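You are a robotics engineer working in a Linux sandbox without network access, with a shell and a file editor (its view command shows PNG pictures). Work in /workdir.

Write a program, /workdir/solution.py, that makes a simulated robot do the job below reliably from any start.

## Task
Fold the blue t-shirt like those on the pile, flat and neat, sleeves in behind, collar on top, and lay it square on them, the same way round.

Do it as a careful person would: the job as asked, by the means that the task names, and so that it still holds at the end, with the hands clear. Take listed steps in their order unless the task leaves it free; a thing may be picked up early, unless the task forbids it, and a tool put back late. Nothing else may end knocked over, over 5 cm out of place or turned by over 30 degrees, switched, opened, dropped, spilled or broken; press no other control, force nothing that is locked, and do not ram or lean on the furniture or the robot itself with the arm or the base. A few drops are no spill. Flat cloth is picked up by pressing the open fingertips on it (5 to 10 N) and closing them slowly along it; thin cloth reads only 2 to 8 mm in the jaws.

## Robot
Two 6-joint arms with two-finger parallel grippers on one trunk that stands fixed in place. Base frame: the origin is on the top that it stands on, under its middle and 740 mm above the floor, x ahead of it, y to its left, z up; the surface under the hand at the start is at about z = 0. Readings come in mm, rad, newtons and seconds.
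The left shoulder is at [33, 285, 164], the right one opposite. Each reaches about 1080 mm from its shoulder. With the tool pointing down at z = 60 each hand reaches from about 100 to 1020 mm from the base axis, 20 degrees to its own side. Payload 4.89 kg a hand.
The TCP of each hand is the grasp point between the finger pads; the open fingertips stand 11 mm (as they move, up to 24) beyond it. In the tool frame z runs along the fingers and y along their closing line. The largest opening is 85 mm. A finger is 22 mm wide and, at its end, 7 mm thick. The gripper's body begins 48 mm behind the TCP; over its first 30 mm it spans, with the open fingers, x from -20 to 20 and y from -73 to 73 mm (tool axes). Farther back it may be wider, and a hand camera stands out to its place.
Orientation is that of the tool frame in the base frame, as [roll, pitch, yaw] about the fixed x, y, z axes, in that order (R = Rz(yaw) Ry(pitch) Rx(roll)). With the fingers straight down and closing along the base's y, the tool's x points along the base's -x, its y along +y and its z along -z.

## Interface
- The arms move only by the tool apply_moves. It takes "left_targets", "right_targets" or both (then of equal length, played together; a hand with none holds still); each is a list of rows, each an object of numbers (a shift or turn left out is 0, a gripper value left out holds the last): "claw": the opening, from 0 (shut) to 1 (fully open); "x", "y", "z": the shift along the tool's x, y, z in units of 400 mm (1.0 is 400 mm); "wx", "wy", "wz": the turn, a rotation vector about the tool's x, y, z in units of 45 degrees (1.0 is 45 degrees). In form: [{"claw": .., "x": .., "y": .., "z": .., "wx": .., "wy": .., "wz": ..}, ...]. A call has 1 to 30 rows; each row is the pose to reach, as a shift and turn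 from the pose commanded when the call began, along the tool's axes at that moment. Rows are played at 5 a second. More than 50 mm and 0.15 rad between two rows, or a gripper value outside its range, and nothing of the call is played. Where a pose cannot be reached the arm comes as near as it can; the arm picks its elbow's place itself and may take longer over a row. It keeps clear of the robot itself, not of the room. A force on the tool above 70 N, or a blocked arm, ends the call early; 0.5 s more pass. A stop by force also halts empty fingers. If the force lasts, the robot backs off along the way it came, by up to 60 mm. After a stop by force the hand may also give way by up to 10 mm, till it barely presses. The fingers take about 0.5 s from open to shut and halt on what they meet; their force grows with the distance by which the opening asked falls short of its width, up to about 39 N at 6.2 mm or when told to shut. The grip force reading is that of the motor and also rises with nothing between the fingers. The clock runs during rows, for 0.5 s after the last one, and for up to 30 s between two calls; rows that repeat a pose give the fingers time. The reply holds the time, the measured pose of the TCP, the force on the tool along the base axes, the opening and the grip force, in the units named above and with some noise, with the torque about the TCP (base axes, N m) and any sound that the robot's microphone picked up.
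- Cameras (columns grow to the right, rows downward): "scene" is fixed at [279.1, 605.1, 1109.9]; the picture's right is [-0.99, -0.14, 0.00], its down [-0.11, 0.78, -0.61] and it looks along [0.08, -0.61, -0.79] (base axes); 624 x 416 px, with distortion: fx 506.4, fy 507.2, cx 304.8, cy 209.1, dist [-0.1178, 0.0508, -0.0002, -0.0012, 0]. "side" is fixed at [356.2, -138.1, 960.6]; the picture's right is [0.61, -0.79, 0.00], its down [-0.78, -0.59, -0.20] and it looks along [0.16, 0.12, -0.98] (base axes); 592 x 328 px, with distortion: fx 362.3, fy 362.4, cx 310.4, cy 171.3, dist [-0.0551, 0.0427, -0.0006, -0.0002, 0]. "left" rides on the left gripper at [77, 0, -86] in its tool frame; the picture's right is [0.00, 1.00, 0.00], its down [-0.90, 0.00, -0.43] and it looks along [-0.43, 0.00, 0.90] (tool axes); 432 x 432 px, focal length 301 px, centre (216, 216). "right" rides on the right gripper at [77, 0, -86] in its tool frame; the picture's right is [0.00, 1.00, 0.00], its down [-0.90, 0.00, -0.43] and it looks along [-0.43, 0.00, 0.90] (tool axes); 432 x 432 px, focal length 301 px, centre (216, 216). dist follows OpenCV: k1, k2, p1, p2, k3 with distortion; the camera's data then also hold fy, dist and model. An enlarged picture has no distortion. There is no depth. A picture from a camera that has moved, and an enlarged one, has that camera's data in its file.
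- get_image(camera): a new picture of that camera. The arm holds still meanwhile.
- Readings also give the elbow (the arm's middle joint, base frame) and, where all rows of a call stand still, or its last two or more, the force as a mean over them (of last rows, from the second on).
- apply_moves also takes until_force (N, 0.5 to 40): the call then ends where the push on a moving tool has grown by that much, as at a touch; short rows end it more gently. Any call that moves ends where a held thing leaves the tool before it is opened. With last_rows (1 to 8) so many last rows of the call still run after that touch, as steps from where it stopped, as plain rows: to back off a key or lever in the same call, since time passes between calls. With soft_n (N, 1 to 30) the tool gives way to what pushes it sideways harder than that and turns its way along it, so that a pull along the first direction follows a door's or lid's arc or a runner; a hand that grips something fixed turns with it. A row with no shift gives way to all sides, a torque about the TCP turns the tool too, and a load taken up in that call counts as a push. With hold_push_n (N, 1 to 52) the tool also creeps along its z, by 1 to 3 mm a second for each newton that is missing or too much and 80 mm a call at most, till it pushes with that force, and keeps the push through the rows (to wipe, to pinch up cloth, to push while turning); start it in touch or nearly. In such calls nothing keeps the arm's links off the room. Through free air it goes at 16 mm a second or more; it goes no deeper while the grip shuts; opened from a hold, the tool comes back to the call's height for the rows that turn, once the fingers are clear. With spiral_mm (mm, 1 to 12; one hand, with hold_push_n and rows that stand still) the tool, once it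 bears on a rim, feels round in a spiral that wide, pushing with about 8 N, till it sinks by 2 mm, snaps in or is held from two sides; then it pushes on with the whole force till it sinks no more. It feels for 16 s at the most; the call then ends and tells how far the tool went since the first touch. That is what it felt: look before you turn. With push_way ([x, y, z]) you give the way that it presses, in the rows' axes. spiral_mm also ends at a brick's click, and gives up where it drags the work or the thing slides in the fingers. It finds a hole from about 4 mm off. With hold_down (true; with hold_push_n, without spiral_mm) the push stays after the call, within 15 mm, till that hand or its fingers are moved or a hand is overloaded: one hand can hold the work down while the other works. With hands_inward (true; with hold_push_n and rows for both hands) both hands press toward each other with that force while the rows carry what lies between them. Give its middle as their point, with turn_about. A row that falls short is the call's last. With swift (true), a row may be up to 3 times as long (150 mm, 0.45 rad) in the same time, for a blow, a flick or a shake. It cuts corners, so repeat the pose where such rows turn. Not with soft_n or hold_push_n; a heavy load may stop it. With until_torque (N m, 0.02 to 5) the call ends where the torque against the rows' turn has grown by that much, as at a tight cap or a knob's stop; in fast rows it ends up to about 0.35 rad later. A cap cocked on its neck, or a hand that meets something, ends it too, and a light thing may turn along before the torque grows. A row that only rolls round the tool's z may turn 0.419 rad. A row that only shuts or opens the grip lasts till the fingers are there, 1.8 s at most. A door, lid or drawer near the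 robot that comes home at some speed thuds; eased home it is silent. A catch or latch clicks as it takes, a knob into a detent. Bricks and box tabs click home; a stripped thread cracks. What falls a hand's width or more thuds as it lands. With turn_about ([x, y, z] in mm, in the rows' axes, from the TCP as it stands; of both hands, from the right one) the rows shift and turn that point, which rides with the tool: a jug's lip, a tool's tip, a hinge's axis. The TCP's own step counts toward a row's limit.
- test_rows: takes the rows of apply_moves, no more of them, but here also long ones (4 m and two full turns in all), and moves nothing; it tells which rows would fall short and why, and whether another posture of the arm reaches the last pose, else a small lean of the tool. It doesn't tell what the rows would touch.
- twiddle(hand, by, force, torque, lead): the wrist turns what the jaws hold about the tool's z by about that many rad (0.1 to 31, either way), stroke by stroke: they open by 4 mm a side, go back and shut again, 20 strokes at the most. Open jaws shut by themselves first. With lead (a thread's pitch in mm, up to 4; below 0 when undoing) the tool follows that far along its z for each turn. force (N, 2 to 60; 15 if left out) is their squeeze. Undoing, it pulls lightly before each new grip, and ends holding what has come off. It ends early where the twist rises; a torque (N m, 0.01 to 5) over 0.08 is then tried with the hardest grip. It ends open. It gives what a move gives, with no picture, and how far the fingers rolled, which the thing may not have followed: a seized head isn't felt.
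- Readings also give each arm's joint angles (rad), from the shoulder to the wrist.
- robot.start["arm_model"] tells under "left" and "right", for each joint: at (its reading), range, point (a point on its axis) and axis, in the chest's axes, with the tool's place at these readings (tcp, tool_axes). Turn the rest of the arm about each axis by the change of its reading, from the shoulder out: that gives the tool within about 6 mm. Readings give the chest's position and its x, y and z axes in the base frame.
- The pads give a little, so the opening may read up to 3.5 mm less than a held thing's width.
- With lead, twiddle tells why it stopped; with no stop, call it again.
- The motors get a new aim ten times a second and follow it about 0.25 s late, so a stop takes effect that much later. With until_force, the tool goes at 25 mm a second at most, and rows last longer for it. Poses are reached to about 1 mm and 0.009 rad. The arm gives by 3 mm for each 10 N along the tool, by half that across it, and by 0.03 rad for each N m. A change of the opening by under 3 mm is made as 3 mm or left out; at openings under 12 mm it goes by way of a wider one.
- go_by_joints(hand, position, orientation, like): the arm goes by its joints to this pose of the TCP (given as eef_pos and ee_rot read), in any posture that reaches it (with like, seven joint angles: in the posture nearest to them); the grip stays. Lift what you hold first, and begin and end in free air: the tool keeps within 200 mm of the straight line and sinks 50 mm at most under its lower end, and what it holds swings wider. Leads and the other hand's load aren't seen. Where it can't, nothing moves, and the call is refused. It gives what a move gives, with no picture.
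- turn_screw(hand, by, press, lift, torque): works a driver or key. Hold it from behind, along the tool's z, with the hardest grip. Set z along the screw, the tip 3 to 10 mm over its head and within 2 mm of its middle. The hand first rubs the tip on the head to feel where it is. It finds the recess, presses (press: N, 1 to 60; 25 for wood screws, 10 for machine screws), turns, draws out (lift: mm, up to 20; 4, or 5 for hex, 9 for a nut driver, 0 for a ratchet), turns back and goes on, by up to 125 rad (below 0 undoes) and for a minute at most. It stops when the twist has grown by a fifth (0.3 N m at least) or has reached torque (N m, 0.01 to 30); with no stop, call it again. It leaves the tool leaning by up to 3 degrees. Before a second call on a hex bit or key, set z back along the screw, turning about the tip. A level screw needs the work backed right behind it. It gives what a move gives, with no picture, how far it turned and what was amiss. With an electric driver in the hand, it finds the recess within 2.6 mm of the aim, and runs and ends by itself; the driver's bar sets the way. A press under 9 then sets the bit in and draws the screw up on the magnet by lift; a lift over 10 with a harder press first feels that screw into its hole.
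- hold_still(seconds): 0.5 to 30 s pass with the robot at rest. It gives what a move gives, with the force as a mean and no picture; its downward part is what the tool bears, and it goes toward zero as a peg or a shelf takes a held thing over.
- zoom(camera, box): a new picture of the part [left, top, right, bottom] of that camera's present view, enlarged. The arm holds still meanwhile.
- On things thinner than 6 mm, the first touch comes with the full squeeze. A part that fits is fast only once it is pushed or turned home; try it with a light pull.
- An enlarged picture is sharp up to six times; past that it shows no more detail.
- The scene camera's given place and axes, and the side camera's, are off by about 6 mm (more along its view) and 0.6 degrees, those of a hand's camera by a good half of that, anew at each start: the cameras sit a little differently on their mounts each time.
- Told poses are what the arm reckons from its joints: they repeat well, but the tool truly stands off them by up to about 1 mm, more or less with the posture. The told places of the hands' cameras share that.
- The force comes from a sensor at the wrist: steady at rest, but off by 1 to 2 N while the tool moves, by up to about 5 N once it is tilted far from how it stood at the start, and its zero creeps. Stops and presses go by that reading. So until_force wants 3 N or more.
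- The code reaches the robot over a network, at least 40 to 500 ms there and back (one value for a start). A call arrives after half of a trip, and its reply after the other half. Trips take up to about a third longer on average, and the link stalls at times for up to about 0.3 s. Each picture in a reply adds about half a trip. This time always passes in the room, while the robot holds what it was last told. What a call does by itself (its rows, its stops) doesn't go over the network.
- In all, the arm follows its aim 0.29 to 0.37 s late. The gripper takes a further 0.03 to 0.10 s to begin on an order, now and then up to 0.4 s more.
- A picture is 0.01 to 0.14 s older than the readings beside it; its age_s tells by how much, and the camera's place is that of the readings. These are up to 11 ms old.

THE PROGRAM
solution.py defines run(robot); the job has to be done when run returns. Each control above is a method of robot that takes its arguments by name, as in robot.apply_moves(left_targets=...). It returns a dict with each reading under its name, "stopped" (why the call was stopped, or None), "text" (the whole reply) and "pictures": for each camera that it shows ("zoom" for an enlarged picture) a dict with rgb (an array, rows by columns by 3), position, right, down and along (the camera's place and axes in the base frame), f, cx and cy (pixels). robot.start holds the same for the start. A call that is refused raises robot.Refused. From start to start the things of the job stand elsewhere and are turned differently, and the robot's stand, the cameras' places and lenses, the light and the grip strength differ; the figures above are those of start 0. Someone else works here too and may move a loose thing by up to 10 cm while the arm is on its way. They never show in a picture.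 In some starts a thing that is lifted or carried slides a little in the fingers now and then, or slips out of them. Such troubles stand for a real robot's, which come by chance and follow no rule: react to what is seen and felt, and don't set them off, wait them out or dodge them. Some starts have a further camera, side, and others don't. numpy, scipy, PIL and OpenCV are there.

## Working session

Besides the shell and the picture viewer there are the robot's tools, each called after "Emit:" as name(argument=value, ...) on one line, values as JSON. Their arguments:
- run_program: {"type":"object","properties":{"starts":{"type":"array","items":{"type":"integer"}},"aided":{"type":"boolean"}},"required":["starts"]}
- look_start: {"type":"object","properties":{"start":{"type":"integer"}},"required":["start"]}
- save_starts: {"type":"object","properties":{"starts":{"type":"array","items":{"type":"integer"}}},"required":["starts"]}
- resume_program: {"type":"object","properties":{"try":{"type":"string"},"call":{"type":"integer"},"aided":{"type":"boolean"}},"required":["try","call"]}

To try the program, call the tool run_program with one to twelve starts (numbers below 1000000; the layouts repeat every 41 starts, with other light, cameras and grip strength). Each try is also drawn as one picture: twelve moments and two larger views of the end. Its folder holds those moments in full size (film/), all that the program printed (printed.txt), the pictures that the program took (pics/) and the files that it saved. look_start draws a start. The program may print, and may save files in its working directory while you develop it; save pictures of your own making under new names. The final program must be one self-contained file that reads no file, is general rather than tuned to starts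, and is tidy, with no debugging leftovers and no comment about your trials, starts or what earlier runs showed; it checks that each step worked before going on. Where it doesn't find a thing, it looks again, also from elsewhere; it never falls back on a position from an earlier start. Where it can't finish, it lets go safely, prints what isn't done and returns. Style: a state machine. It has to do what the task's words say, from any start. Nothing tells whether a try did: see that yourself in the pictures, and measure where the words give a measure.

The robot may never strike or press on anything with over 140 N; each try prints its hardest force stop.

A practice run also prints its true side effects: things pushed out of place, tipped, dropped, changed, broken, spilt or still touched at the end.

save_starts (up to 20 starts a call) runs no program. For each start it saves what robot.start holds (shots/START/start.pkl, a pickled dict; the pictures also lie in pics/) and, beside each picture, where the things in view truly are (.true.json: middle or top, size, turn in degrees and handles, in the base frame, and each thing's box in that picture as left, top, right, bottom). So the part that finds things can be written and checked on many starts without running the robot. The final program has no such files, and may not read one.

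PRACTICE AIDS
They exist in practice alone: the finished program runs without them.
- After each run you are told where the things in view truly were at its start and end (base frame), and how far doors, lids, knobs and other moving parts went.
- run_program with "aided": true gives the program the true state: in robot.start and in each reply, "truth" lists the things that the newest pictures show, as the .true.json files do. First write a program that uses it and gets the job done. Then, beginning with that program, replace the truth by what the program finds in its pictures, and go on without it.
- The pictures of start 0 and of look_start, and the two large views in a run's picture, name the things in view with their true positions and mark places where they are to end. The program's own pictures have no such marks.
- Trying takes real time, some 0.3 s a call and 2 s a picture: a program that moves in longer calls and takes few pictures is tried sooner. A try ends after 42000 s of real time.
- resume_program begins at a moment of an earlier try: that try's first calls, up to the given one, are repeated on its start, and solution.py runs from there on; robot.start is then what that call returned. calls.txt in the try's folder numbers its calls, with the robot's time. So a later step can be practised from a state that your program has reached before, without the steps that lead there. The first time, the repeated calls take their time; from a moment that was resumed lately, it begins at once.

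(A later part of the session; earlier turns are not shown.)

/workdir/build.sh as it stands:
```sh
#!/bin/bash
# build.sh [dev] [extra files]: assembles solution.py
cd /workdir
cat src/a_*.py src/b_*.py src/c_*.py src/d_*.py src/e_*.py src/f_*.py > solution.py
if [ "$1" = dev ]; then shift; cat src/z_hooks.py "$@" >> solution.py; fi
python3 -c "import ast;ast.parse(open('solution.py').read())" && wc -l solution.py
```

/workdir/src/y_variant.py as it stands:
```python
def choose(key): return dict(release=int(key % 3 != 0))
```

```bash
cd /workdir && ./build.sh dev src/y_variant.py && nproc
```

```text
1096 solution.py
2
```

Emit:
run_program(starts=[2,6,7,9,32,37,0,4,5,19,24,27], aided=true)

```text
start 2: the program ran to its end; ended at 185 s after 81 calls; force stops 0; side effects: none; picture: runs/019_start2/film.png
truly, at the start (base frame, mm): blue t-shirt middle [387.0, -20.0, 2.0], its own corners (two of the hem, then the upper outer ends) [[590.0, -221.0, 2.0], [261.0, -276.0, 2.0], [119.0, 51.0, 3.0], [617.0, 135.0, 3.0]], the middle of its top edge [353.0, 180.0, 2.0], 100% lying open; folded blue t-shirt middle [296.0, -460.0, 52.0], turned -114.0 degrees; folded blue t-shirt middle [301.0, -456.0, 31.0], turned -112.0 degrees; folded blue t-shirt middle [294.0, -458.0, 10.0], turned -115.0 degrees
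truly, at the end (base frame, mm): blue t-shirt middle [272.0, -464.0, 83.0], its own corners (two of the hem, then the upper outer ends) [[402.0, -451.0, 80.0], [369.0, -530.0, 79.0], [270.0, -504.0, 82.0], [266.0, -512.0, 92.0]], the middle of its top edge [298.0, -531.0, 90.0], 27% lying open; folded blue t-shirt middle [296.0, -460.0, 52.0], turned -114.0 degrees; folded blue t-shirt middle [301.0, -456.0, 31.0], turned -112.0 degrees; folded blue t-shirt middle [294.0, -458.0, 10.0], turned -115.0 degrees
.1 -1.8][-0.1 -0.5 -0.3] open [46. 46.] Fz [0.1 0.3]
  [67] t=156.5 w=1617 n=20  L[ 501 -220   65    0   14  -82] R[ 336 -243   64    0  -14   98] err [0.7 0.3 0.2][-0.5  0.  -0.2] open [46. 46.] Fz [0.7 0.2]
  [68] look left w=1618
  [69] look right w=1618
   close-up 2467 [-9.  -1.5  1.5  3.4 18.1]
  [70] t=158.6 w=1634 n=3  L[ 501 -221    8    0    7  -82] R[ 338 -244    9    0   -7   98] err [ 0.1  0.2 -0.1][ 0.8 -0.1  0.3] open [46. 46.] Fz [0.5 0.9]
  [71] t=160.0 w=1674 n=3 P L[ 500 -220    1    0    7  -82] R[ 338 -244    5    0   -7   98] err [-0.4  0.9 -7.5][-0.3  0.5 -3.8] open [46. 46.] Fz [1.4 1.7]
  [72] t=162.6 w=1765 n=9 P L[ 497 -199    3    0   14  -82] R[ 335 -223    6    0  -14   98] err [-0.3  0.7 -2.9][ 0.2  0.1 -3.6] open [7.2 7.5] Fz [5.1 5.2]
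  [73] t=164.4 w=1823 n=2  L[ 497 -192   76    0   14  -82] R[ 333 -215   76    0  -14   98] err [ 0.6  0.6 -2.2][-0.4  1.  -1.9] open [7.2 3.5] Fz [ 0.3 -0.7]
  [74] t=168.9 w=1947 n=18  L[ 361 -308  266   -4   10  -32] R[ 272 -447  266    2  -17  148] err [0.8 0.  0.4][ 0.2 -0.3  0.2] open [6.5 3.5] Fz [ 0.1 -0.4]
  [75] t=173.3 w=2099 n=17  L[ 368 -401  106   -1    2  -22] R[ 306 -553  106    1   -3  158] err [ 0.4 -0.5  0.3][-0.1  0.9  0.2] open [6.5 3.2] Fz [1.4 0.2]
  [76] t=174.5 w=2143 n=2  L[ 384 -407   73   -2    0  -22] R[ 323 -561   73    0    0  158] err [ 0.5 -0.1  0.6][ 0.4 -0.6  1.4] open [6.5 3.5] Fz [0.5 5.1]
  [77] t=176.7 w=2202 n=5  L[ 411 -418   66   -3   -2  -22] R[ 350 -571   65    0    0  158] err [-0.6  0.1 -0.3][-0.2  0.3 -1.3] open [60.5 60. ] Fz [-0.1  0.9]
  [78] t=178.0 w=2227 n=2  L[ 411 -418   91   -4   -4  -21] R[ 349 -571   91    0    0  158] err [ 0.1  0.1 -0.3][-0.4  0.4 -0.2] open [60.5 60. ] Fz [ 0.1 -0.3]
  [79] t=179.2 w=2254 n=2  L[ 412 -418  162   -5   -7  -22] R[ 350 -572  161    0    0  158] err [ 0.2 -0.2  0.3][ 0.1 -0.6 -0.2] open [60.5 60. ] Fz [ 0.9 -0.4]
   pile o [ -16.3 -329.1] h -22.6 {1: (71, 94), -1: (82, 95), 0: (227, 227)} box [ 296.5 -460.8] -21.9 225x181 top 57.9
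== verify
  [80] t=184.5 w=2270 n=22  L[327 479 331   0   0  90] R[ 296 -392  287   25    0 -180] err [-3.5 -0.8  1.4][-0.7 -0.5 -0.1] open [85.2 85.2] Fz [0.3 0.2]
  [81] look right w=2270
      TRUTH {'corners': [[418, -402, 76], [223, -353, 68], [185, -512, 80], [345, -575, 64]], 'top_z': 132, 'neck': [298, -531, 90]}
      TRUTH [296.0, -460.0, 52.0] -114.0
      TRUTH [301.0, -456.0, 31.0] -112.0
      TRUTH [294.0, -458.0, 10.0] -115.0
The shirt lies folded on the pile.

start 6: the program ran to its end; ended at 208 s after 83 calls; force stops 0; side effects: none; picture: runs/019_start6/film.png
truly, at the start (base frame, mm): blue t-shirt middle [396.0, 38.0, 2.0], its own corners (two of the hem, then the upper outer ends) [[527.0, -215.0, 2.0], [197.0, -167.0, 2.0], [163.0, 189.0, 3.0], [662.0, 115.0, 3.0]], the middle of its top edge [426.0, 239.0, 2.0], 100% lying open; folded blue t-shirt middle [413.0, -399.0, 52.0], turned -59.0 degrees; folded blue t-shirt middle [414.0, -396.0, 31.0], turned -58.0 degrees; folded blue t-shirt middle [413.0, -404.0, 10.0], turned -61.0 degrees
truly, at the end (base frame, mm): blue t-shirt middle [396.0, -435.0, 75.0], its own corners (two of the hem, then the upper outer ends) [[452.0, -350.0, 73.0], [491.0, -424.0, 70.0], [425.0, -485.0, 71.0], [432.0, -468.0, 81.0]], the middle of its top edge [489.0, -366.0, 64.0], 28% lying open; folded blue t-shirt middle [410.0, -436.0, 52.0], turned -59.0 degrees; folded blue t-shirt middle [414.0, -401.0, 31.0], turned -59.0 degrees; folded blue t-shirt middle [412.0, -409.0, 10.0], turned -61.0 degrees
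-1.][-0.3  0.6 -0.5] open [46.4 46.4] Fz [-0.4 -1. ]
  [69] t=177.6 w=1677 n=22  L[ 443 -206   65    1   14  -97] R[ 286 -186   65   -2  -14   83] err [-2.2 -0.9  0.2][-0.2 -0.   0.1] open [46.4 46.4] Fz [-1.3  0. ]
  [70] look left w=1678
  [71] look right w=1678
   close-up 2479 [-9.1  0.9  2.   3.2 15.9]
  [72] t=180.0 w=1692 n=3  L[ 445 -206   10    1    6  -97] R[ 287 -187    8   -2   -6   83] err [0.4 0.1 1.2][ 0.6 -0.2  0. ] open [46.4 46.4] Fz [0.  0.4]
  [73] t=181.5 w=1739 n=3 P L[ 446 -205    3    1    6  -97] R[ 287 -187    3   -3   -7   83] err [ 0.4  0.6 -7. ][-0.4  0.5 -5.8] open [46.4 46.4] Fz [4.2 2.5]
  [74] t=184.2 w=1835 n=9 P L[ 448 -186    7    1   14  -97] R[ 291 -166    6   -2  -14   83] err [-0.1 -0.6 -0. ][ 1.3  0.4 -1.3] open [7.2 7.6] Fz [7.2 6.6]
  [75] t=186.1 w=1936 n=2  L[ 449 -177   75    0   14  -97] R[ 290 -158   77   -1  -14   83] err [ 0.2  0.8 -4.1][-0.3  0.4 -2.2] open [4.3 6.5] Fz [-1.1 -0.5]
  [76] t=191.1 w=2101 n=20  L[ 419 -232  268    0   14  -16] R[ 376 -387  267    0  -14  165] err [-0.2  0.2  0.5][-1.1 -0.8 -0.3] open [4. 4.] Fz [-0.9 -0.6]
  [77] t=196.0 w=2218 n=20  L[ 405 -331  105   -2    5   33] R[ 492 -465  105   -2   -1 -148] err [ 0.1  0.  -0.1][ 0.9  1.  -0.2] open [4. 4.] Fz [-0.2  0.2]
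  [78] t=197.3 w=2261 n=2  L[ 420 -323   74   -3    2   32] R[ 506 -456   73   -2    1 -147] err [-0.6 -0.9  2.7][ 0.  -0.1  2.5] open [4. 4.] Fz [4.4 6.4]
  [79] t=199.4 w=2314 n=5  L[ 446 -305   64   -2    0   33] R[ 532 -440   64   -1    0 -148] err [ 0.8  0.9 -1.2][ 0.7  0.3 -1.3] open [60.  60.8] Fz [4.  1.7]
  [80] t=200.7 w=2341 n=2  L[ 445 -306   88   -2    1   33] R[ 531 -440   90   -1    1 -147] err [-0.6 -0.2 -2. ][-0.4 -0.1 -0.4] open [60.  60.8] Fz [-1.2 -0.9]
  [81] t=202.0 w=2342 n=2  L[ 446 -305  160   -2    1   33] R[ 531 -440  161   -1    1 -147] err [0.8 0.  0. ][-0.5 -0.3  0.2] open [60.  60.8] Fz [-0.9 -0.2]
   pile o [ 108.2 -559.3] h 29.7 {1: (41, 82), -1: (134, 134), 0: (211, 208)} box [ 410.8 -422. ] 32.4 242x207 top 56.8
== verify
  [82] t=207.1 w=2347 n=20  L[333 480 329   0   0  90] R[ 397 -327  287   26    0  180] err [ 2.9  0.4 -0.8][ 1.1  0.  -0.5] open [84.8 85.2] Fz [-0.2 -0.4]
  [83] look right w=2347
      TRUTH {'corners': [[537, -437, 80], [438, -302, 76], [266, -406, 90], [365, -564, 75]], 'top_z': 96, 'neck': [489, -366, 64]}
      TRUTH [410.0, -436.0, 52.0] -59.0
      TRUTH [414.0, -401.0, 31.0] -59.0
      TRUTH [412.0, -409.0, 10.0] -61.0
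The shirt lies folded on the pile.

start 7: the program ran to its end; ended at 306 s after 126 calls; force stops 0; side effects: gift tee is still touched; picture: runs/019_start7/film.png
truly, at the start (base frame, mm): blue t-shirt middle [322.0, 30.0, 2.0], its own corners (two of the hem, then the upper outer ends) [[376.0, -250.0, 2.0], [74.0, -111.0, 2.0], [141.0, 240.0, 3.0], [599.0, 28.0, 3.0]], the middle of its top edge [407.0, 214.0, 2.0], 100% lying open
truly, at the end (base frame, mm): blue t-shirt middle [-93.0, -78.0, 36.0], its own corners (two of the hem, then the upper outer ends) [[-2.0, -51.0, 59.0], [-105.0, -141.0, 79.0], [-64.0, -84.0, 64.0], [-126.0, -101.0, 32.0]], the middle of its top edge [-117.0, -72.0, 67.0], 18% lying open; folded blue t-shirt middle [-77.0, -218.0, 52.0], turned -161.0 degrees; folded blue t-shirt middle [-70.0, -218.0, 31.0], turned -160.0 degrees; folded blue t-shirt middle [-77.0, -214.0, 10.0], turned -162.0 degrees
[111] look right w=2291
   plan cost 725 margin 9 senses [1 1]
  [112] t=275.4 w=2297 n=24  L[321 131 259 -10   7 -11] R[  75 -186  219    6    7  170] err [ 1.7  0.5 -1.2][-0.  -0.2  0.3] open [46.3 46.3] Fz [-0.4  0.9]
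  [113] t=281.2 w=2301 n=24  L[ 306 -218   64  -21   14 -112] R[ 158 -153   64  -15   14 -109] err [-0.9  0.9 -0.6][ 0.4  0.5 -0.6] open [46.3 46.3] Fz [-1.   0.9]
  [114] look left w=2302
  [115] look right w=2303
   close-up 2108 [-1.5  1.1  2.7  8.4 34.9]
  [116] t=283.9 w=2314 n=3  L[ 306 -221    9  -23    6 -112] R[ 158 -155    9  -16    6 -109] err [-0.1 -0.9  0.6][-0.4 -0.1  0.4] open [46.3 46.3] Fz [0.9 1.7]
  [117] t=285.6 w=2350 n=3 P L[ 305 -220    5  -23    7 -112] R[ 157 -155    7  -16    7 -109] err [-1.7  1.  -4. ][-0.5  0.6 -2.1] open [46.3 46.3] Fz [1.9 2.2]
  [118] t=288.4 w=2407 n=9 P L[ 312 -201    8  -23   13 -111] R[ 164 -135    9  -16   14 -109] err [-0.8  0.7 -2.2][-0.2  0.7 -2.7] open [7.9 7.9] Fz [6.4 7.9]
  [119] t=290.5 w=2453 n=2  L[ 318 -193   78  -14   15 -113] R[ 168 -129   79   -6   13 -111] err [-0.2  0.4 -2.3][-0.6 -0.2 -1.4] open [4.3 7.2] Fz [-0.8  0.2]
  [120] t=295.7 w=2533 n=22  L[ -7 -50 268  -2  31 -68] R[-157 -107  267    5   26  -70] err [ 53.2 -15.2   2.6][53.2 -6.9  3.8] open [4.3 6.7] Fz [-0.6  0.1]
STACK: a move was stopped: stopped in row 22 (right hand): the arm was blocked; the commanded pose is now the measured one
== recover
  [121] t=297.7 w=2561 n=3  L[ -6 -50 268  -2  30 -68] R[-157 -107  266    5   26  -70] err [ 0.9 -0.3 -0.1][ 0.3  0.3 -0.2] open [50.4 49.9] Fz [-0.5  0.7]
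  [122] t=298.9 w=2577 n=1  L[ -6 -50 268  -2  30 -68] R[-157 -106  266    5   26  -70] err [ 0.5  0.2 -0.1][ 0.3  0.4 -0.2] open [50.4 49.9] Fz [-0.1  1. ]
== inspect
INSPECT: no free way for the arms
== recover
  [123] t=301.2 w=2607 n=3  L[ -6 -50 268  -2  30 -68] R[-157 -106  266    5   26  -70] err [-0.   0.1  0. ][0. 0. 0.] open [50.4 49.9] Fz [-0.1  0.5]
  [124] t=302.4 w=2621 n=1  L[ -6 -50 268  -2  30 -68] R[-157 -107  266    5   26  -70] err [-0.   0.1  0. ][ 0.  -0.1  0. ] open [50.4 49.9] Fz [-0.2  0.7]
== inspect
INSPECT: no free way for the arms
== recover
  [125] t=304.6 w=2649 n=3  L[ -6 -50 268  -2  30 -68] R[-157 -106  266    5   26  -70] err [-0.  0.  0.][0.  0.1 0. ] open [50.4 49.9] Fz [-0.1  0.4]
  [126] t=305.9 w=2664 n=1  L[ -6 -50 268  -2  30 -68] R[-157 -106  266    5   26  -70] err [-0.  0.  0.][0.  0.1 0. ] open [50.4 49.9] Fz [-0.1  0.9]
Not done: the folded shirt is not on the pile.

start 9: the program ran to its end; ended at 188 s after 83 calls; force stops 0; side effects: none; picture: runs/019_start9/film.png
truly, at the start (base frame, mm): blue t-shirt middle [421.0, 31.0, 2.0], its own corners (two of the hem, then the upper outer ends) [[593.0, -197.0, 2.0], [260.0, -204.0, 2.0], [166.0, 140.0, 3.0], [671.0, 152.0, 3.0]], the middle of its top edge [416.0, 234.0, 2.0], 100% lying open; folded blue t-shirt middle [379.0, -385.0, 52.0], turned -108.0 degrees; folded blue t-shirt middle [384.0, -384.0, 31.0], turned -107.0 degrees; folded blue t-shirt middle [377.0, -386.0, 10.0], turned -109.0 degrees
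truly, at the end (base frame, mm): blue t-shirt middle [376.0, -351.0, 63.0], its own corners (two of the hem, then the upper outer ends) [[410.0, -188.0, 14.0], [434.0, -248.0, 15.0], [348.0, -404.0, 73.0], [369.0, -424.0, 86.0]], the middle of its top edge [486.0, -427.0, 64.0], 34% lying open; folded blue t-shirt middle [388.0, -413.0, 52.0], turned -102.0 degrees; folded blue t-shirt middle [385.0, -386.0, 31.0], turned -107.0 degrees; folded blue t-shirt middle [377.0, -388.0, 10.0], turned -109.0 degrees
45.9 46.2] Fz [0.4 0.1]
  [69] t=162.6 w=1744 n=20  L[ 509 -204   65    0   14  -86] R[ 352 -212   65    0  -14   94] err [ 0.6 -0.2  0.9][-0.8  0.7  0.2] open [45.9 46.2] Fz [ 0.3 -0.3]
  [70] look left w=1745
  [71] look right w=1746
   close-up 2490 [-14.    1.4   2.5   5.   17.6]
  [72] t=164.3 w=1760 n=3  L[ 509 -205    9    0    7  -87] R[ 353 -213    9    0   -7   94] err [ 0.1 -0.2  0.6][0.3 0.4 0.5] open [45.9 46.2] Fz [0.6 0.2]
  [73] t=165.6 w=1795 n=3 P L[ 509 -204    4    0    7  -87] R[ 354 -213    3    0   -7   94] err [ 0.1  0.5 -4.5][ 0.3  0.3 -5.7] open [45.9 46.6] Fz [2.7 2.9]
  [74] t=168.1 w=1890 n=9 P L[ 508 -184    7    0   14  -87] R[ 353 -193    6    0  -14   93] err [-0.1  0.2 -1.9][ 0.1  0.5 -1.7] open [5.9 8.1] Fz [6.7 5.9]
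  [75] t=169.3 w=1930 n=2  L[ 507 -176   78    0   14  -86] R[ 351 -185   79    0  -14   93] err [-0.1  0.4 -2.5][ 0.2  0.3 -2.2] open [5.5 6.7] Fz [ 0.3 -0.6]
  [76] t=173.6 w=2050 n=18  L[ 428 -260  270   -2   11  -28] R[ 357 -399  270    0  -14  152] err [ 0.3  0.2 -0.3][ 1.2 -1.  -0.8] open [5.2 6.3] Fz [-0.6 -0.6]
  [77] t=177.9 w=2164 n=18  L[ 451 -335  106    0    2  -13] R[ 417 -486  105    0   -3  168] err [ 0.6 -0.2  0.5][ 0.2  1.2 -0.1] open [5.2 6.3] Fz [0.3 0.4]
  [78] t=179.0 w=2193 n=2  L[ 468 -339   71   -1    0  -12] R[ 434 -491   70    0    0  167] err [-0.1  0.2  0.7][-0.3 -0.  -0.4] open [5.2 6.3] Fz [1.4 1.1]
  [79] t=181.0 w=2245 n=5  L[ 498 -345   64   -1   -1  -13] R[ 464 -497   65    0    0  167] err [ 0.3  0.5 -0.8][0.2 0.2 0.3] open [59.6 59.9] Fz [0.  0.2]
  [80] t=182.1 w=2266 n=2  L[ 498 -346   89   -1   -1  -13] R[ 464 -497   90    0    0  167] err [ 0.2 -0.4 -0.4][ 0.2 -0.1  0.4] open [59.6 59.9] Fz [0.3 0. ]
  [81] t=183.2 w=2267 n=2  L[ 497 -346  161   -2   -3  -13] R[ 463 -498  159    0    0  168] err [-0.6 -0.6  1.1][ 0.  -0.  -0.3] open [59.6 59.9] Fz [0.2 0. ]
   pile o [  55.  -353.4] h -10.2 {1: (132, 112), -1: (78, 94), 0: (218, 226)} box [ 388.9 -400.8] -12.7 230x207 top 56.0
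== verify
  [82] t=188.2 w=2271 n=20  L[326 479 330   0   0  90] R[ 387 -345  288   25    0  180] err [-3.7 -1.2 -0.3][ 0.8 -0.3  0.7] open [85.1 84.7] Fz [-0.1  1.6]
  [83] look right w=2271
      TRUTH {'corners': [[481, -481, 70], [387, -164, 19], [302, -249, 41], [326, -469, 74]], 'top_z': 109, 'neck': [486, -427, 64]}
      TRUTH [388.0, -413.0, 52.0] -102.0
      TRUTH [385.0, -386.0, 31.0] -107.0
      TRUTH [377.0, -388.0, 10.0] -109.0
Not done: the shirt does not lie square on the pile.

start 32: the program ran to its end; ended at 177 s after 81 calls; force stops 0; side effects: none; picture: runs/019_start32/film.png
truly, at the start (base frame, mm): blue t-shirt middle [304.0, 161.0, 2.0], its own corners (two of the hem, then the upper outer ends) [[498.0, -48.0, 2.0], [168.0, -89.0, 2.0], [40.0, 244.0, 3.0], [541.0, 306.0, 3.0]], the middle of its top edge [279.0, 362.0, 2.0], 100% lying open
truly, at the end (base frame, mm): blue t-shirt middle [116.0, -218.0, 76.0], its own corners (two of the hem, then the upper outer ends) [[212.0, -193.0, 75.0], [196.0, -271.0, 72.0], [108.0, -291.0, 82.0], [126.0, -249.0, 79.0]], the middle of its top edge [232.0, -225.0, 64.0], 27% lying open; folded blue t-shirt middle [135.0, -224.0, 52.0], turned -100.0 degrees; folded blue t-shirt middle [140.0, -227.0, 31.0], turned -99.0 degrees; folded blue t-shirt middle [133.0, -232.0, 10.0], turned -101.0 degrees
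  7   3] R[ 228 -150  212   13   -7   93] err [-0.2  0.2 -1.9][ 0.6 -0.   0. ] open [46.1 46.4] Fz [-0.4  0.7]
  [67] t=149.8 w=1598 n=20  L[415 -62  65   0  14 -84] R[256 -77  65   0 -14  96] err [-0.4 -0.5  0.2][ 0.3 -0.1  0.6] open [46.1 46.4] Fz [-0.5 -0.2]
  [68] look left w=1598
  [69] look right w=1599
   close-up 2455 [-11.5  -0.5   2.2   3.6  19.3]
  [70] t=151.9 w=1612 n=3  L[416 -62   9   0   7 -84] R[255 -78   8   0  -7  96] err [0.5 0.2 0.7][-0.2  0.3 -0.6] open [46.1 46.4] Fz [1.3 0. ]
  [71] t=153.3 w=1654 n=3 P L[416 -62   6   0   7 -84] R[255 -78   2   0  -7  96] err [ 0.   0.1 -3.5][ 0.1 -0.1 -5.8] open [46.1 46.4] Fz [1.3 1.3]
  [72] t=155.9 w=1753 n=9 P L[414 -42   7   0  13 -85] R[255 -57   5   0 -14  96] err [ 0.7 -0.3 -3.3][ 1.1  0.7 -1.8] open [7.5 7.5] Fz [7.7 5.8]
  [73] t=157.3 w=1801 n=2  L[412 -32  77   0  14 -84] R[252 -50  77   0 -14  96] err [-0.7  1.6 -2.5][-0.9  0.4 -2.2] open [6.1 7.2] Fz [ 0.  -0.7]
  [74] t=162.5 w=1940 n=19  L[133 -87 267   0  18 -14] R[  95 -245  266    3  -22  166] err [-0.3  0.8  0.1][ 0.8 -0.8 -1.2] open [4.1 6.4] Fz [-0.6  0.6]
  [75] t=167.3 w=2109 n=19  L[ 188 -149  105   -8    2   -7] R[ 166 -307  106   17   -3  172] err [ 1.4 -0.4 -0.2][0.2 0.4 0.8] open [3.5 6.1] Fz [0.4 0.4]
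  [76] t=168.5 w=2155 n=2  L[ 201 -153   73   -8    0   -7] R[ 182 -312   71   16   -1  172] err [-1.2  0.1  2.4][-0.2  0.1  1. ] open [4.1 6.4] Fz [7.  7.1]
  [77] t=170.5 w=2217 n=5  L[ 233 -157   64   -6    0   -8] R[ 212 -317   64   12    0  172] err [ 1.1  0.3 -0.8][ 0.8 -0.6 -0.9] open [60.3 60.9] Fz [3.2 4.5]
  [78] t=171.7 w=2252 n=2  L[ 232 -157   89   -4    0   -7] R[ 211 -316   89   10    0  173] err [-0.9 -0.  -0.7][-0.7  0.2 -0.4] open [60.3 60.3] Fz [-0.1 -0.5]
  [79] t=172.9 w=2282 n=2  L[ 233 -158  159   -4    0   -7] R[ 212 -315  159    9    0  172] err [ 0.4 -0.6 -0.3][ 0.1  1.1 -0.5] open [60.3 60.3] Fz [-0.3  0. ]
   pile o [-203.7 -172.6] h -8.5 {1: (70, 94), -1: (86, 95), 0: (219, 230)} box [ 130.4 -224.6] -7.5 228x182 top 56.3
== verify
  [80] t=177.0 w=2323 n=16  L[328 479 332   0   0  90] R[ 131 -155  288   26    0 -180] err [-1.8 -0.5  1.7][-0.  -0.6  0.1] open [85.3 85.3] Fz [-0.1 -0.5]
  [81] look right w=2323
      TRUTH {'corners': [[233, -142, 65], [30, -119, 83], [25, -263, 83], [217, -306, 84]], 'top_z': 121, 'neck': [232, -225, 64]}
      TRUTH [135.0, -224.0, 52.0] -100.0
      TRUTH [140.0, -227.0, 31.0] -99.0
      TRUTH [133.0, -232.0, 10.0] -101.0
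The shirt lies folded on the pile.

start 37: the program ran to its end; ended at 248 s after 100 calls; force stops 0; side effects: none; picture: runs/019_start37/film.png
truly, at the start (base frame, mm): blue t-shirt middle [414.0, 56.0, 2.0], its own corners (two of the hem, then the upper outer ends) [[556.0, -191.0, 2.0], [225.0, -158.0, 2.0], [174.0, 195.0, 3.0], [676.0, 145.0, 3.0]], the middle of its top edge [434.0, 258.0, 2.0], 100% lying open; folded blue t-shirt middle [296.0, -426.0, 52.0], turned -88.0 degrees; folded blue t-shirt middle [304.0, -419.0, 31.0], turned -87.0 degrees; folded blue t-shirt middle [297.0, -427.0, 10.0], turned -90.0 degrees
truly, at the end (base frame, mm): blue t-shirt middle [280.0, -352.0, 56.0], its own corners (two of the hem, then the upper outer ends) [[392.0, -380.0, 72.0], [362.0, -459.0, 82.0], [280.0, -279.0, 28.0], [233.0, -325.0, 46.0]], the middle of its top edge [267.0, -259.0, 4.0], 31% lying open; folded blue t-shirt middle [296.0, -426.0, 52.0], turned -88.0 degrees; folded blue t-shirt middle [304.0, -419.0, 31.0], turned -87.0 degrees; folded blue t-shirt middle [297.0, -427.0, 10.0], turned -90.0 degrees
6.  46.3] Fz [-0.2 -1.5]
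  [86] t=218.7 w=2312 n=18  L[ 437 -119   65    0   14  -62] R[ 292 -195   64    0  -14  118] err [1.5 0.4 0.3][-0.5 -0.1 -0.3] open [46.  46.3] Fz [ 0.6 -0.8]
  [87] look left w=2313
  [88] look right w=2314
   close-up 2394 [-14.3  -2.1   0.3   2.4  24. ]
  [89] t=221.1 w=2321 n=3  L[ 436 -120    9    0    6  -62] R[ 294 -196    8    0   -7  118] err [ 0.5 -0.3  0.5][ 0.6 -0.2 -0.1] open [46.  46.3] Fz [-0.5 -0.7]
  [90] t=222.7 w=2346 n=3 P L[ 437 -121    3    0    6  -62] R[ 294 -195    2    0   -7  118] err [ 0.  -0.3 -5.6][ 0.   0.1 -6.6] open [46.3 46.3] Fz [ 7.3 -0.6]
  [91] t=226.1 w=2404 n=9 P L[ 427 -102    6    0   14  -62] R[ 283 -176    3    0  -14  118] err [ 0.5  1.  -2.4][-0.8  1.5 -4. ] open [6.8 2.3] Fz [5.  5.8]
  [92] t=227.5 w=2424 n=2  L[422 -95  69   0  14 -62] R[ 279 -170   70    0  -13  118] err [-1.1  0.5 -2.3][-0.2  0.2 -1.4] open [6.8 2.3] Fz [-0.8 -1.1]
  [93] t=231.9 w=2488 n=17  L[ 304 -312  249   -1   18   -3] R[ 298 -473  250    2  -20  177] err [-1.8 -0.5 -0.4][ 1.1 -0.3 -0.2] open [6.8 2.1] Fz [ 0.3 -2.9]
  [94] t=236.0 w=2554 n=16  L[ 331 -344  102   -1    4    4] R[ 339 -504  102    1   -3 -176] err [ 0.7 -0.2  0.5][-0.6  0.3 -0.2] open [6.5 2.1] Fz [ 0.1 -0.5]
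  [95] t=237.4 w=2577 n=2  L[ 346 -342   72    0    0    3] R[ 356 -504   71    0    0 -177] err [-0.3  0.4  1. ][ 0.5 -0.3 -0.2] open [6.5 2.1] Fz [1.5 0. ]
  [96] t=239.6 w=2609 n=5  L[ 376 -341   65    0    0    3] R[ 385 -502   66    0    0 -177] err [ 0.3 -0.6 -1.2][-0.1  0.  -0.2] open [60.1 60.3] Fz [-0.3  0.3]
  [97] t=240.9 w=2626 n=2  L[ 376 -341   91    0    0    3] R[ 385 -502   91    0    0 -177] err [ 0.1 -0.3  0.2][ 0.   0.  -0.1] open [60.1 60.3] Fz [-0.6 -0.7]
  [98] t=242.3 w=2629 n=2  L[ 376 -341  160    0    0    3] R[ 385 -502  162    0    0 -176] err [-0.2 -0.2 -0.8][-0.1  0.1  0.8] open [60.1 60.3] Fz [-1.3 -0.2]
   pile o [ -41.9 -437.9] h 2.5 {1: (69, 93), -1: (85, 96), 0: (226, 226)} box [ 297.  -426.2] 3.3 226x181 top 57.3
== verify
  [99] t=247.5 w=2633 n=20  L[330 480 328   0   0  90] R[ 297 -355  287   25    0 -180] err [-0.5  0.3 -1.7][ 0.5 -0.5 -0.3] open [84.8 85.3] Fz [-1.  -0.5]
  [100] look right w=2634
      TRUTH {'corners': [[385, -497, 66], [301, -208, 17], [182, -249, 2], [286, -501, 74]], 'top_z': 116, 'neck': [267, -259, 4]}
      TRUTH [296.0, -426.0, 52.0] -88.0
      TRUTH [304.0, -419.0, 31.0] -87.0
      TRUTH [297.0, -427.0, 10.0] -90.0
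Not done: the shirt does not lie square on the pile.

start 0: the program ran to its end; ended at 206 s after 83 calls; force stops 0; side effects: none; picture: runs/019_start0/film.png
truly, at the start (base frame, mm): blue t-shirt middle [446.0, 24.0, 2.0], its own corners (two of the hem, then the upper outer ends) [[603.0, -214.0, 2.0], [270.0, -200.0, 2.0], [199.0, 149.0, 3.0], [703.0, 128.0, 3.0]], the middle of its top edge [455.0, 227.0, 2.0], 100% lying open; folded blue t-shirt middle [324.0, -409.0, 52.0], turned -92.0 degrees; folded blue t-shirt middle [330.0, -404.0, 31.0], turned -90.0 degrees
truly, at the end (base frame, mm): blue t-shirt middle [315.0, -408.0, 74.0], its own corners (two of the hem, then the upper outer ends) [[403.0, -376.0, 74.0], [392.0, -445.0, 74.0], [338.0, -411.0, 68.0], [333.0, -456.0, 79.0]], the middle of its top edge [418.0, -417.0, 64.0], 27% lying open; folded blue t-shirt middle [327.0, -409.0, 52.0], turned -91.0 degrees; folded blue t-shirt middle [333.0, -404.0, 31.0], turned -90.0 degrees; folded blue t-shirt middle [327.0, -412.0, 10.0], turned -93.0 degrees
][ 0.1 -0.2 -0.2] open [45.8 45.8] Fz [ 0.  -0.3]
  [69] t=177.2 w=1717 n=22  L[ 520 -204   65   -1   14  -90] R[ 364 -202   64    0  -14   90] err [-0.3 -0.  -0. ][ 0.2  0.2 -0.1] open [45.8 45.8] Fz [0.2 0.2]
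  [70] look left w=1718
  [71] look right w=1719
   close-up 2429 [-7.5  0.8  2.7  3.7 16. ]
  [72] t=179.5 w=1734 n=3  L[ 521 -205    9    0    6  -91] R[ 364 -203    9   -1   -7   89] err [ 0.3 -0.2  1.1][-0.4  0.   0.2] open [45.8 45.8] Fz [0.7 0.4]
  [73] t=181.0 w=1783 n=3 P L[ 521 -204    3    0    6  -91] R[ 364 -203    3   -1   -7   89] err [ 0.   0.7 -6.1][ 0.2  0.1 -5.6] open [45.8 46.5] Fz [3.2 3.5]
  [74] t=183.7 w=1895 n=9 P L[ 521 -185    7    0   14  -91] R[ 365 -183    8   -1  -13   89] err [-0.1 -1.1 -0.9][0.7 0.1 0.2] open [7.7 6.3] Fz [6.8 7.1]
  [75] t=185.2 w=1959 n=2  L[ 521 -175   74    0   14  -91] R[ 363 -174   75    0  -14   89] err [-0.   1.5 -2.9][-0.8  0.6 -2.2] open [7.3 5.9] Fz [-0.8 -0.6]
  [76] t=190.0 w=2117 n=18  L[ 380 -269  260   -1   15  -21] R[ 324 -416  259    0  -16  159] err [-0.1 -0.3 -0.2][ 0.6 -0.4 -0.8] open [6.6 4.9] Fz [-0.7 -0.7]
  [77] t=194.5 w=2257 n=18  L[ 367 -330  101    0    3    0] R[ 365 -487  101    0   -3  180] err [ 0.4  0.1 -0.5][-0.2 -0.3 -0. ] open [6.6 4.5] Fz [0.3 0.4]
  [78] t=195.9 w=2299 n=2  L[ 382 -331   72   -1    0   -1] R[ 382 -488   71    0    0  179] err [-1.2 -0.4  4. ][-0.1 -0.7  3.5] open [6.6 4.5] Fz [ 7.7 10.7]
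  [79] t=198.0 w=2364 n=5  L[ 414 -331   63    0    0    0] R[ 413 -488   62    0    0  179] err [ 1.  -0.6  0.9][ 0.7 -0.6  0.1] open [61.2 61.9] Fz [ 7.7 10.7]
  [80] t=199.3 w=2389 n=2  L[ 414 -329   82    0    0   -1] R[ 412 -487   84    0    0  180] err [-0.2  1.3 -4.7][-0.9  0.9 -3.2] open [60.5 60.5] Fz [ 0.2 -0.2]
  [81] t=200.7 w=2394 n=2  L[ 413 -330  158    0    0    0] R[ 413 -487  157    0    0  180] err [-0.3  0.1  0.8][-0.1 -0.1 -0.1] open [60.5 60.5] Fz [-0.2  0. ]
   pile o [ -14.  -398.8] h -1.3 {1: (71, 94), -1: (85, 96), 0: (224, 224)} box [ 323.9 -408.3] -0.4 228x183 top 53.5
== verify
  [82] t=205.9 w=2398 n=20  L[331 479 331   0   0  90] R[ 325 -338  287   25    0  180] err [ 1.4 -0.8  0.5][ 0.7 -0.  -0.3] open [85. 85.] Fz [0.3 0.1]
  [83] look right w=2399
      TRUTH {'corners': [[414, -316, 63], [226, -305, 73], [211, -494, 82], [400, -506, 64]], 'top_z': 95, 'neck': [418, -417, 64]}
      TRUTH [327.0, -409.0, 52.0] -91.0
      TRUTH [333.0, -404.0, 31.0] -90.0
      TRUTH [327.0, -412.0, 10.0] -93.0
The shirt lies folded on the pile.

start 4: the program ran to its end; ended at 194 s after 84 calls; force stops 0; side effects: none; picture: runs/019_start4/film.png
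truly, at the start (base frame, mm): blue t-shirt middle [369.0, 22.0, 2.0], its own corners (two of the hem, then the upper outer ends) [[512.0, -225.0, 2.0], [180.0, -192.0, 2.0], [129.0, 161.0, 3.0], [631.0, 112.0, 3.0]], the middle of its top edge [388.0, 224.0, 2.0], 100% lying open; folded blue t-shirt middle [387.0, -455.0, 52.0], turned -105.0 degrees; folded blue t-shirt middle [393.0, -456.0, 31.0], turned -104.0 degrees; folded blue t-shirt middle [386.0, -459.0, 10.0], turned -106.0 degrees
truly, at the end (base frame, mm): blue t-shirt middle [379.0, -458.0, 74.0], its own corners (two of the hem, then the upper outer ends) [[481.0, -444.0, 70.0], [459.0, -512.0, 73.0], [374.0, -513.0, 71.0], [384.0, -512.0, 84.0]], the middle of its top edge [487.0, -486.0, 64.0], 28% lying open; folded blue t-shirt middle [391.0, -456.0, 52.0], turned -105.0 degrees; folded blue t-shirt middle [396.0, -457.0, 31.0], turned -104.0 degrees; folded blue t-shirt middle [389.0, -460.0, 10.0], turned -106.0 degrees
-0.8] open [45.9 46.5] Fz [-0.1 -0.5]
  [70] t=165.3 w=1600 n=22  L[ 428 -215   65    0   14  -95] R[ 273 -201   65    0  -14   85] err [-1.  -0.1  0.1][-0.2 -0.2  0.1] open [45.9 46.5] Fz [ 1.1 -0.2]
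  [71] look left w=1600
  [72] look right w=1601
   close-up 2504 [-46.5   1.4   2.5   4.2  15.1]
  [73] t=167.0 w=1613 n=3  L[ 429 -216    7    0    6  -95] R[ 274 -202    8    0   -7   85] err [ 0.2  0.2 -0.9][ 0.2 -0.  -0.1] open [45.9 46.5] Fz [1.1 1. ]
  [74] t=168.3 w=1650 n=3 P L[ 429 -216    5    0    6  -95] R[ 274 -201    5    0   -7   85] err [ 0.2 -0.1 -2.9][ 0.1  0.5 -3.5] open [46.5 46.5] Fz [1.9 1.1]
  [75] t=170.8 w=1744 n=9 P L[ 431 -195    7    0   14  -95] R[ 276 -180    6    0  -14   85] err [ 0.3  0.6 -2.4][ 0.6  1.  -3.3] open [8.4 7.5] Fz [6.3 6.4]
  [76] t=172.7 w=1808 n=2  L[ 431 -186   77    0   14  -95] R[ 277 -174   77    0  -14   85] err [-0.3  1.1 -2.9][ 0.6 -0.2 -2.1] open [6.9 7.2] Fz [ 0.7 -1.2]
  [77] t=178.2 w=1960 n=20  L[ 417 -280  268   -3    8  -35] R[ 329 -406  268    0  -14  145] err [ 0.7 -0.2  0.1][ 1.3  1.6 -0.1] open [4.8 6.9] Fz [-0.2 -1.8]
  [78] t=182.9 w=2108 n=20  L[ 451 -390  106   -5    1  -13] R[ 413 -542  106    0   -3  167] err [ 0.7 -0.3  0.7][-1.  -0.6  0.7] open [4.8 6.9] Fz [-0.4 -0.7]
  [79] t=184.1 w=2151 n=2  L[ 467 -393   75   -6   -1  -13] R[ 432 -545   72    0    0  167] err [-0.4  0.9  3.7][0.1 0.7 1.2] open [5.1 6.9] Fz [7.4 4. ]
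  [80] t=186.2 w=2213 n=5  L[ 497 -402   65   -8   -4  -14] R[ 462 -553   65    0    0  167] err [ 0.7 -1.  -0.2][ 0.8 -0.5 -0.8] open [60.9 60.3] Fz [4.7 3.5]
  [81] t=187.3 w=2242 n=2  L[ 497 -400   87   -7   -6  -13] R[ 460 -553   90    0    0  167] err [-0.1  0.6 -3.6][-1.1  0.2  0.1] open [59.7 60. ] Fz [-0.1 -0.9]
  [82] t=188.5 w=2250 n=2  L[ 496 -401  160   -8   -9  -13] R[ 461 -552  160    0    0  167] err [-0.6 -0.2 -0.2][ 0.   0.2 -0.1] open [60. 60.] Fz [-0.6 -1.3]
   pile o [  60.  -372.2] h -14.0 {1: (71, 94), -1: (82, 95), 0: (226, 226)} box [ 388.7 -455.6] -13.3 226x182 top 56.8
== verify
  [83] t=193.9 w=2254 n=22  L[333 480 329   0   0  90] R[ 389 -386  287   26    0 -180] err [ 3.1 -0.1 -1.2][ 0.1 -0.  -0.5] open [85.2 85.2] Fz [-0.5 -1. ]
  [84] look right w=2255
      TRUTH {'corners': [[506, -404, 83], [309, -340, 85], [263, -525, 68], [463, -564, 89]], 'top_z': 97, 'neck': [487, -486, 64]}
      TRUTH [391.0, -456.0, 52.0] -105.0
      TRUTH [396.0, -457.0, 31.0] -104.0
      TRUTH [389.0, -460.0, 10.0] -106.0
The shirt lies folded on the pile.

start 5: the program ran to its end; ended at 188 s after 82 calls; force stops 0; side effects: none; picture: runs/019_start5/film.png
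truly, at the start (base frame, mm): blue t-shirt middle [412.0, 0.0, 2.0], its own corners (two of the hem, then the upper outer ends) [[584.0, -227.0, 2.0], [251.0, -236.0, 2.0], [157.0, 108.0, 3.0], [661.0, 121.0, 3.0]], the middle of its top edge [407.0, 203.0, 2.0], 100% lying open; folded blue t-shirt middle [344.0, -485.0, 52.0], turned -77.0 degrees; folded blue t-shirt middle [349.0, -475.0, 31.0], turned -75.0 degrees; folded blue t-shirt middle [346.0, -481.0, 10.0], turned -78.0 degrees
truly, at the end (base frame, mm): blue t-shirt middle [386.0, -3.0, 4.0], its own corners (two of the hem, then the upper outer ends) [[457.0, -227.0, 18.0], [256.0, -235.0, 2.0], [162.0, 109.0, 2.0], [371.0, 96.0, 18.0]], the middle of its top edge [413.0, 201.0, 2.0], 79% lying open
33 senses [1 1]
  [66] t=156.7 w=758 n=14  L[ 177   84   70    0    0 -178] R[ 273 -218   73    0    0 -178] err [ 0.8  0.6 -1.2][-1.7 -0.6  1.5] open [34. 34.] Fz [0.2 0.5]
  [67] look left w=759
  [68] look right w=760
   close-up 2709 [-111.1  -23.4   -1.6    2.9    4.5]
== inspect
  [69] t=162.7 w=763 n=14  L[329 480 329   0   0  90] R[420  72 388  25   0 180] err [-1.4  0.1 -1. ][-0.3  0.4  0.1] open [85.2 85.2] Fz [ 0.  -0.4]
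  [70] look right w=764
   shirt o [ 428.4 -233.4] h 92.1 {-1: (95, 83)}
   misfit [-15.9  -3.6  -0.6   1.8   2.4]
      TRUTH {'corners': [[515, -230, 2], [495, 199, 6], [162, 109, 2], [256, -235, 2]], 'top_z': 25, 'neck': [413, 201, 2]}
== fold_side
   plan cost 0 margin 33 senses [1 1]
  [71] t=167.7 w=768 n=14  L[ 175   84   71    0    0 -178] R[ 274 -218   72    0    0 -178] err [-0.7  0.2 -0.3][-0.5 -0.9  0.4] open [34.4 34.4] Fz [-0.3  0.5]
  [72] look left w=769
  [73] look right w=770
   close-up 2701 [-111.9  -27.2   -1.9    2.5    4.1]
== inspect
  [74] t=172.9 w=773 n=14  L[329 482 329   0   1  90] R[ 420   71  388   25    0 -180] err [-0.6  2.2 -1.4][-0.1 -0.4  0.6] open [85.2 85.2] Fz [ 0.  -0.2]
  [75] look right w=773
   shirt o [ 428.4 -232.9] h 92.1 {-1: (95, 83)}
   misfit [-14.6  -3.6  -0.6   1.7   3.1]
      TRUTH {'corners': [[515, -230, 2], [495, 199, 6], [162, 109, 2], [256, -235, 2]], 'top_z': 25, 'neck': [413, 201, 2]}
== fold_side
   plan cost 0 margin 33 senses [1 1]
  [76] t=178.0 w=777 n=14  L[ 177   84   69    0    0 -178] R[ 275 -216   72    0    0 -178] err [ 1.9  0.3 -2.6][0.  0.3 0.5] open [34.  34.4] Fz [-0.4  0.4]
  [77] look left w=778
  [78] look right w=779
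   close-up 2733 [-113.1  -35.5   -1.5    2.3    4. ]
== inspect
  [79] t=183.1 w=782 n=14  L[331 480 330   0   0  90] R[422  71 388  25   0 180] err [ 1.3 -0.1  0.3][ 2.4 -1.1  0.4] open [85.2 85.2] Fz [-0.6  0. ]
  [80] look right w=783
   shirt o [ 428.4 -233.5] h 92.1 {-1: (95, 83)}
   misfit [-15.   -3.6  -0.6   1.7   2.6]
      TRUTH {'corners': [[515, -230, 2], [495, 199, 6], [162, 109, 2], [256, -235, 2]], 'top_z': 25, 'neck': [413, 201, 2]}
== fold_side
FOLD_SIDE: the cloth does not follow
== recover
  [81] t=186.3 w=785 n=3  L[331 480 330   0   0  90] R[422  71 387  25   0 180] err [-0.2 -0.2 -0.1][-0.4  0.  -1.2] open [50.4 50. ] Fz [-0.3  0. ]
  [82] t=187.6 w=786 n=1  L[331 480 330   0   0  90] R[422  71 388  25   0 180] err [-0.1 -0.2 -0.2][-0.3  0.   0.3] open [50.4 50. ] Fz [-0.7 -0.1]
Not done: the shirt is not folded.

start 19: the program ran to its end; ended at 176 s after 87 calls; force stops 0; side effects: gift tee is still touched; picture: runs/019_start19/film.png
truly, at the start (base frame, mm): blue t-shirt middle [349.0, -19.0, 2.0], its own corners (two of the hem, then the upper outer ends) [[292.0, -299.0, 2.0], [66.0, -54.0, 2.0], [262.0, 244.0, 3.0], [605.0, -126.0, 3.0]], the middle of its top edge [498.0, 119.0, 2.0], 100% lying open
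truly, at the end (base frame, mm): blue t-shirt middle [-48.0, -91.0, 62.0], its own corners (two of the hem, then the upper outer ends) [[40.0, -173.0, 33.0], [-106.0, -197.0, 82.0], [-107.0, -108.0, 70.0], [-68.0, -84.0, 80.0]], the middle of its top edge [-57.0, -121.0, 112.0], 20% lying open; folded blue t-shirt middle [-64.0, -210.0, 52.0], turned -153.0 degrees; folded blue t-shirt middle [-60.0, -213.0, 31.0], turned -152.0 degrees; folded blue t-shirt middle [-67.0, -209.0, 10.0], turned -155.0 degrees
ight hand): the arm was blocked; the commanded pose is now the measured one
== recover
  [74] t=157.8 w=2013 n=3  L[ 27 -56 259   0 -28 109] R[-121 -108  259  -10  -24  109] err [ 1.9 -0.1 -0.2][-0.2  0.9  1.3] open [49.9 50.3] Fz [1.4 1.7]
  [75] t=158.8 w=2036 n=1  L[ 25 -56 260   0 -28 110] R[-121 -109  256  -10  -23  109] err [-0.3 -0.2 -0.1][ 0.3 -0.2 -0.8] open [49.9 50.3] Fz [1.2 1.7]
== inspect
INSPECT: no free way for the arms
== recover
  [76] t=160.6 w=2083 n=3  L[ 25 -56 260   0 -28 109] R[-121 -109  256  -10  -23  109] err [ 0. -0.  0.][0. 0. 0.] open [49.9 50.3] Fz [1.1 1.7]
  [77] t=161.6 w=2105 n=1  L[ 25 -56 260   0 -28 110] R[-121 -109  256  -10  -23  109] err [ 0. -0.  0.][0. 0. 0.] open [49.9 50.3] Fz [1.6 1.7]
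== inspect
INSPECT: no free way for the arms
== recover
  [78] t=163.4 w=2146 n=3  L[ 25 -56 260   0 -28 109] R[-121 -109  256  -10  -23  109] err [ 0. -0.  0.][0. 0. 0.] open [49.9 50.3] Fz [1.3 1.7]
  [79] t=164.4 w=2164 n=1  L[ 25 -56 260   0 -28 109] R[-121 -109  256  -10  -23  109] err [ 0. -0.  0.][0. 0. 0.] open [49.9 50.3] Fz [1.4 1.9]
== inspect
INSPECT: no free way for the arms
== recover
  [80] t=166.2 w=2199 n=3  L[ 25 -56 260   0 -28 109] R[-121 -109  256  -10  -23  109] err [0. 0. 0.][0. 0. 0.] open [49.9 50.3] Fz [1.3 1.9]
  [81] t=167.2 w=2216 n=1  L[ 25 -56 260   0 -28 110] R[-121 -109  256  -10  -23  109] err [0. 0. 0.][0. 0. 0.] open [49.9 50.3] Fz [1.3 1.7]
== inspect
INSPECT: no free way for the arms
== recover
  [82] t=169.1 w=2259 n=3  L[ 25 -56 260   0 -28 110] R[-121 -109  256  -10  -23  109] err [ 0. -0.  0.][0. 0. 0.] open [49.9 50.3] Fz [1.3 1.6]
  [83] t=170.0 w=2279 n=1  L[ 25 -56 260   0 -28 109] R[-121 -109  256  -10  -23  109] err [ 0. -0.  0.][0. 0. 0.] open [49.9 50.3] Fz [1.4 1.7]
== inspect
INSPECT: no free way for the arms
== recover
  [84] t=171.9 w=2312 n=3  L[ 25 -56 260   0 -28 109] R[-121 -109  256  -10  -23  109] err [0. 0. 0.][0. 0. 0.] open [49.9 50.3] Fz [1.2 1.7]
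  [85] t=172.8 w=2325 n=1  L[ 25 -56 260   0 -28 109] R[-121 -109  256  -10  -23  109] err [0. 0. 0.][0. 0. 0.] open [49.9 50.3] Fz [1.4 1.8]
== inspect
INSPECT: no free way for the arms
== recover
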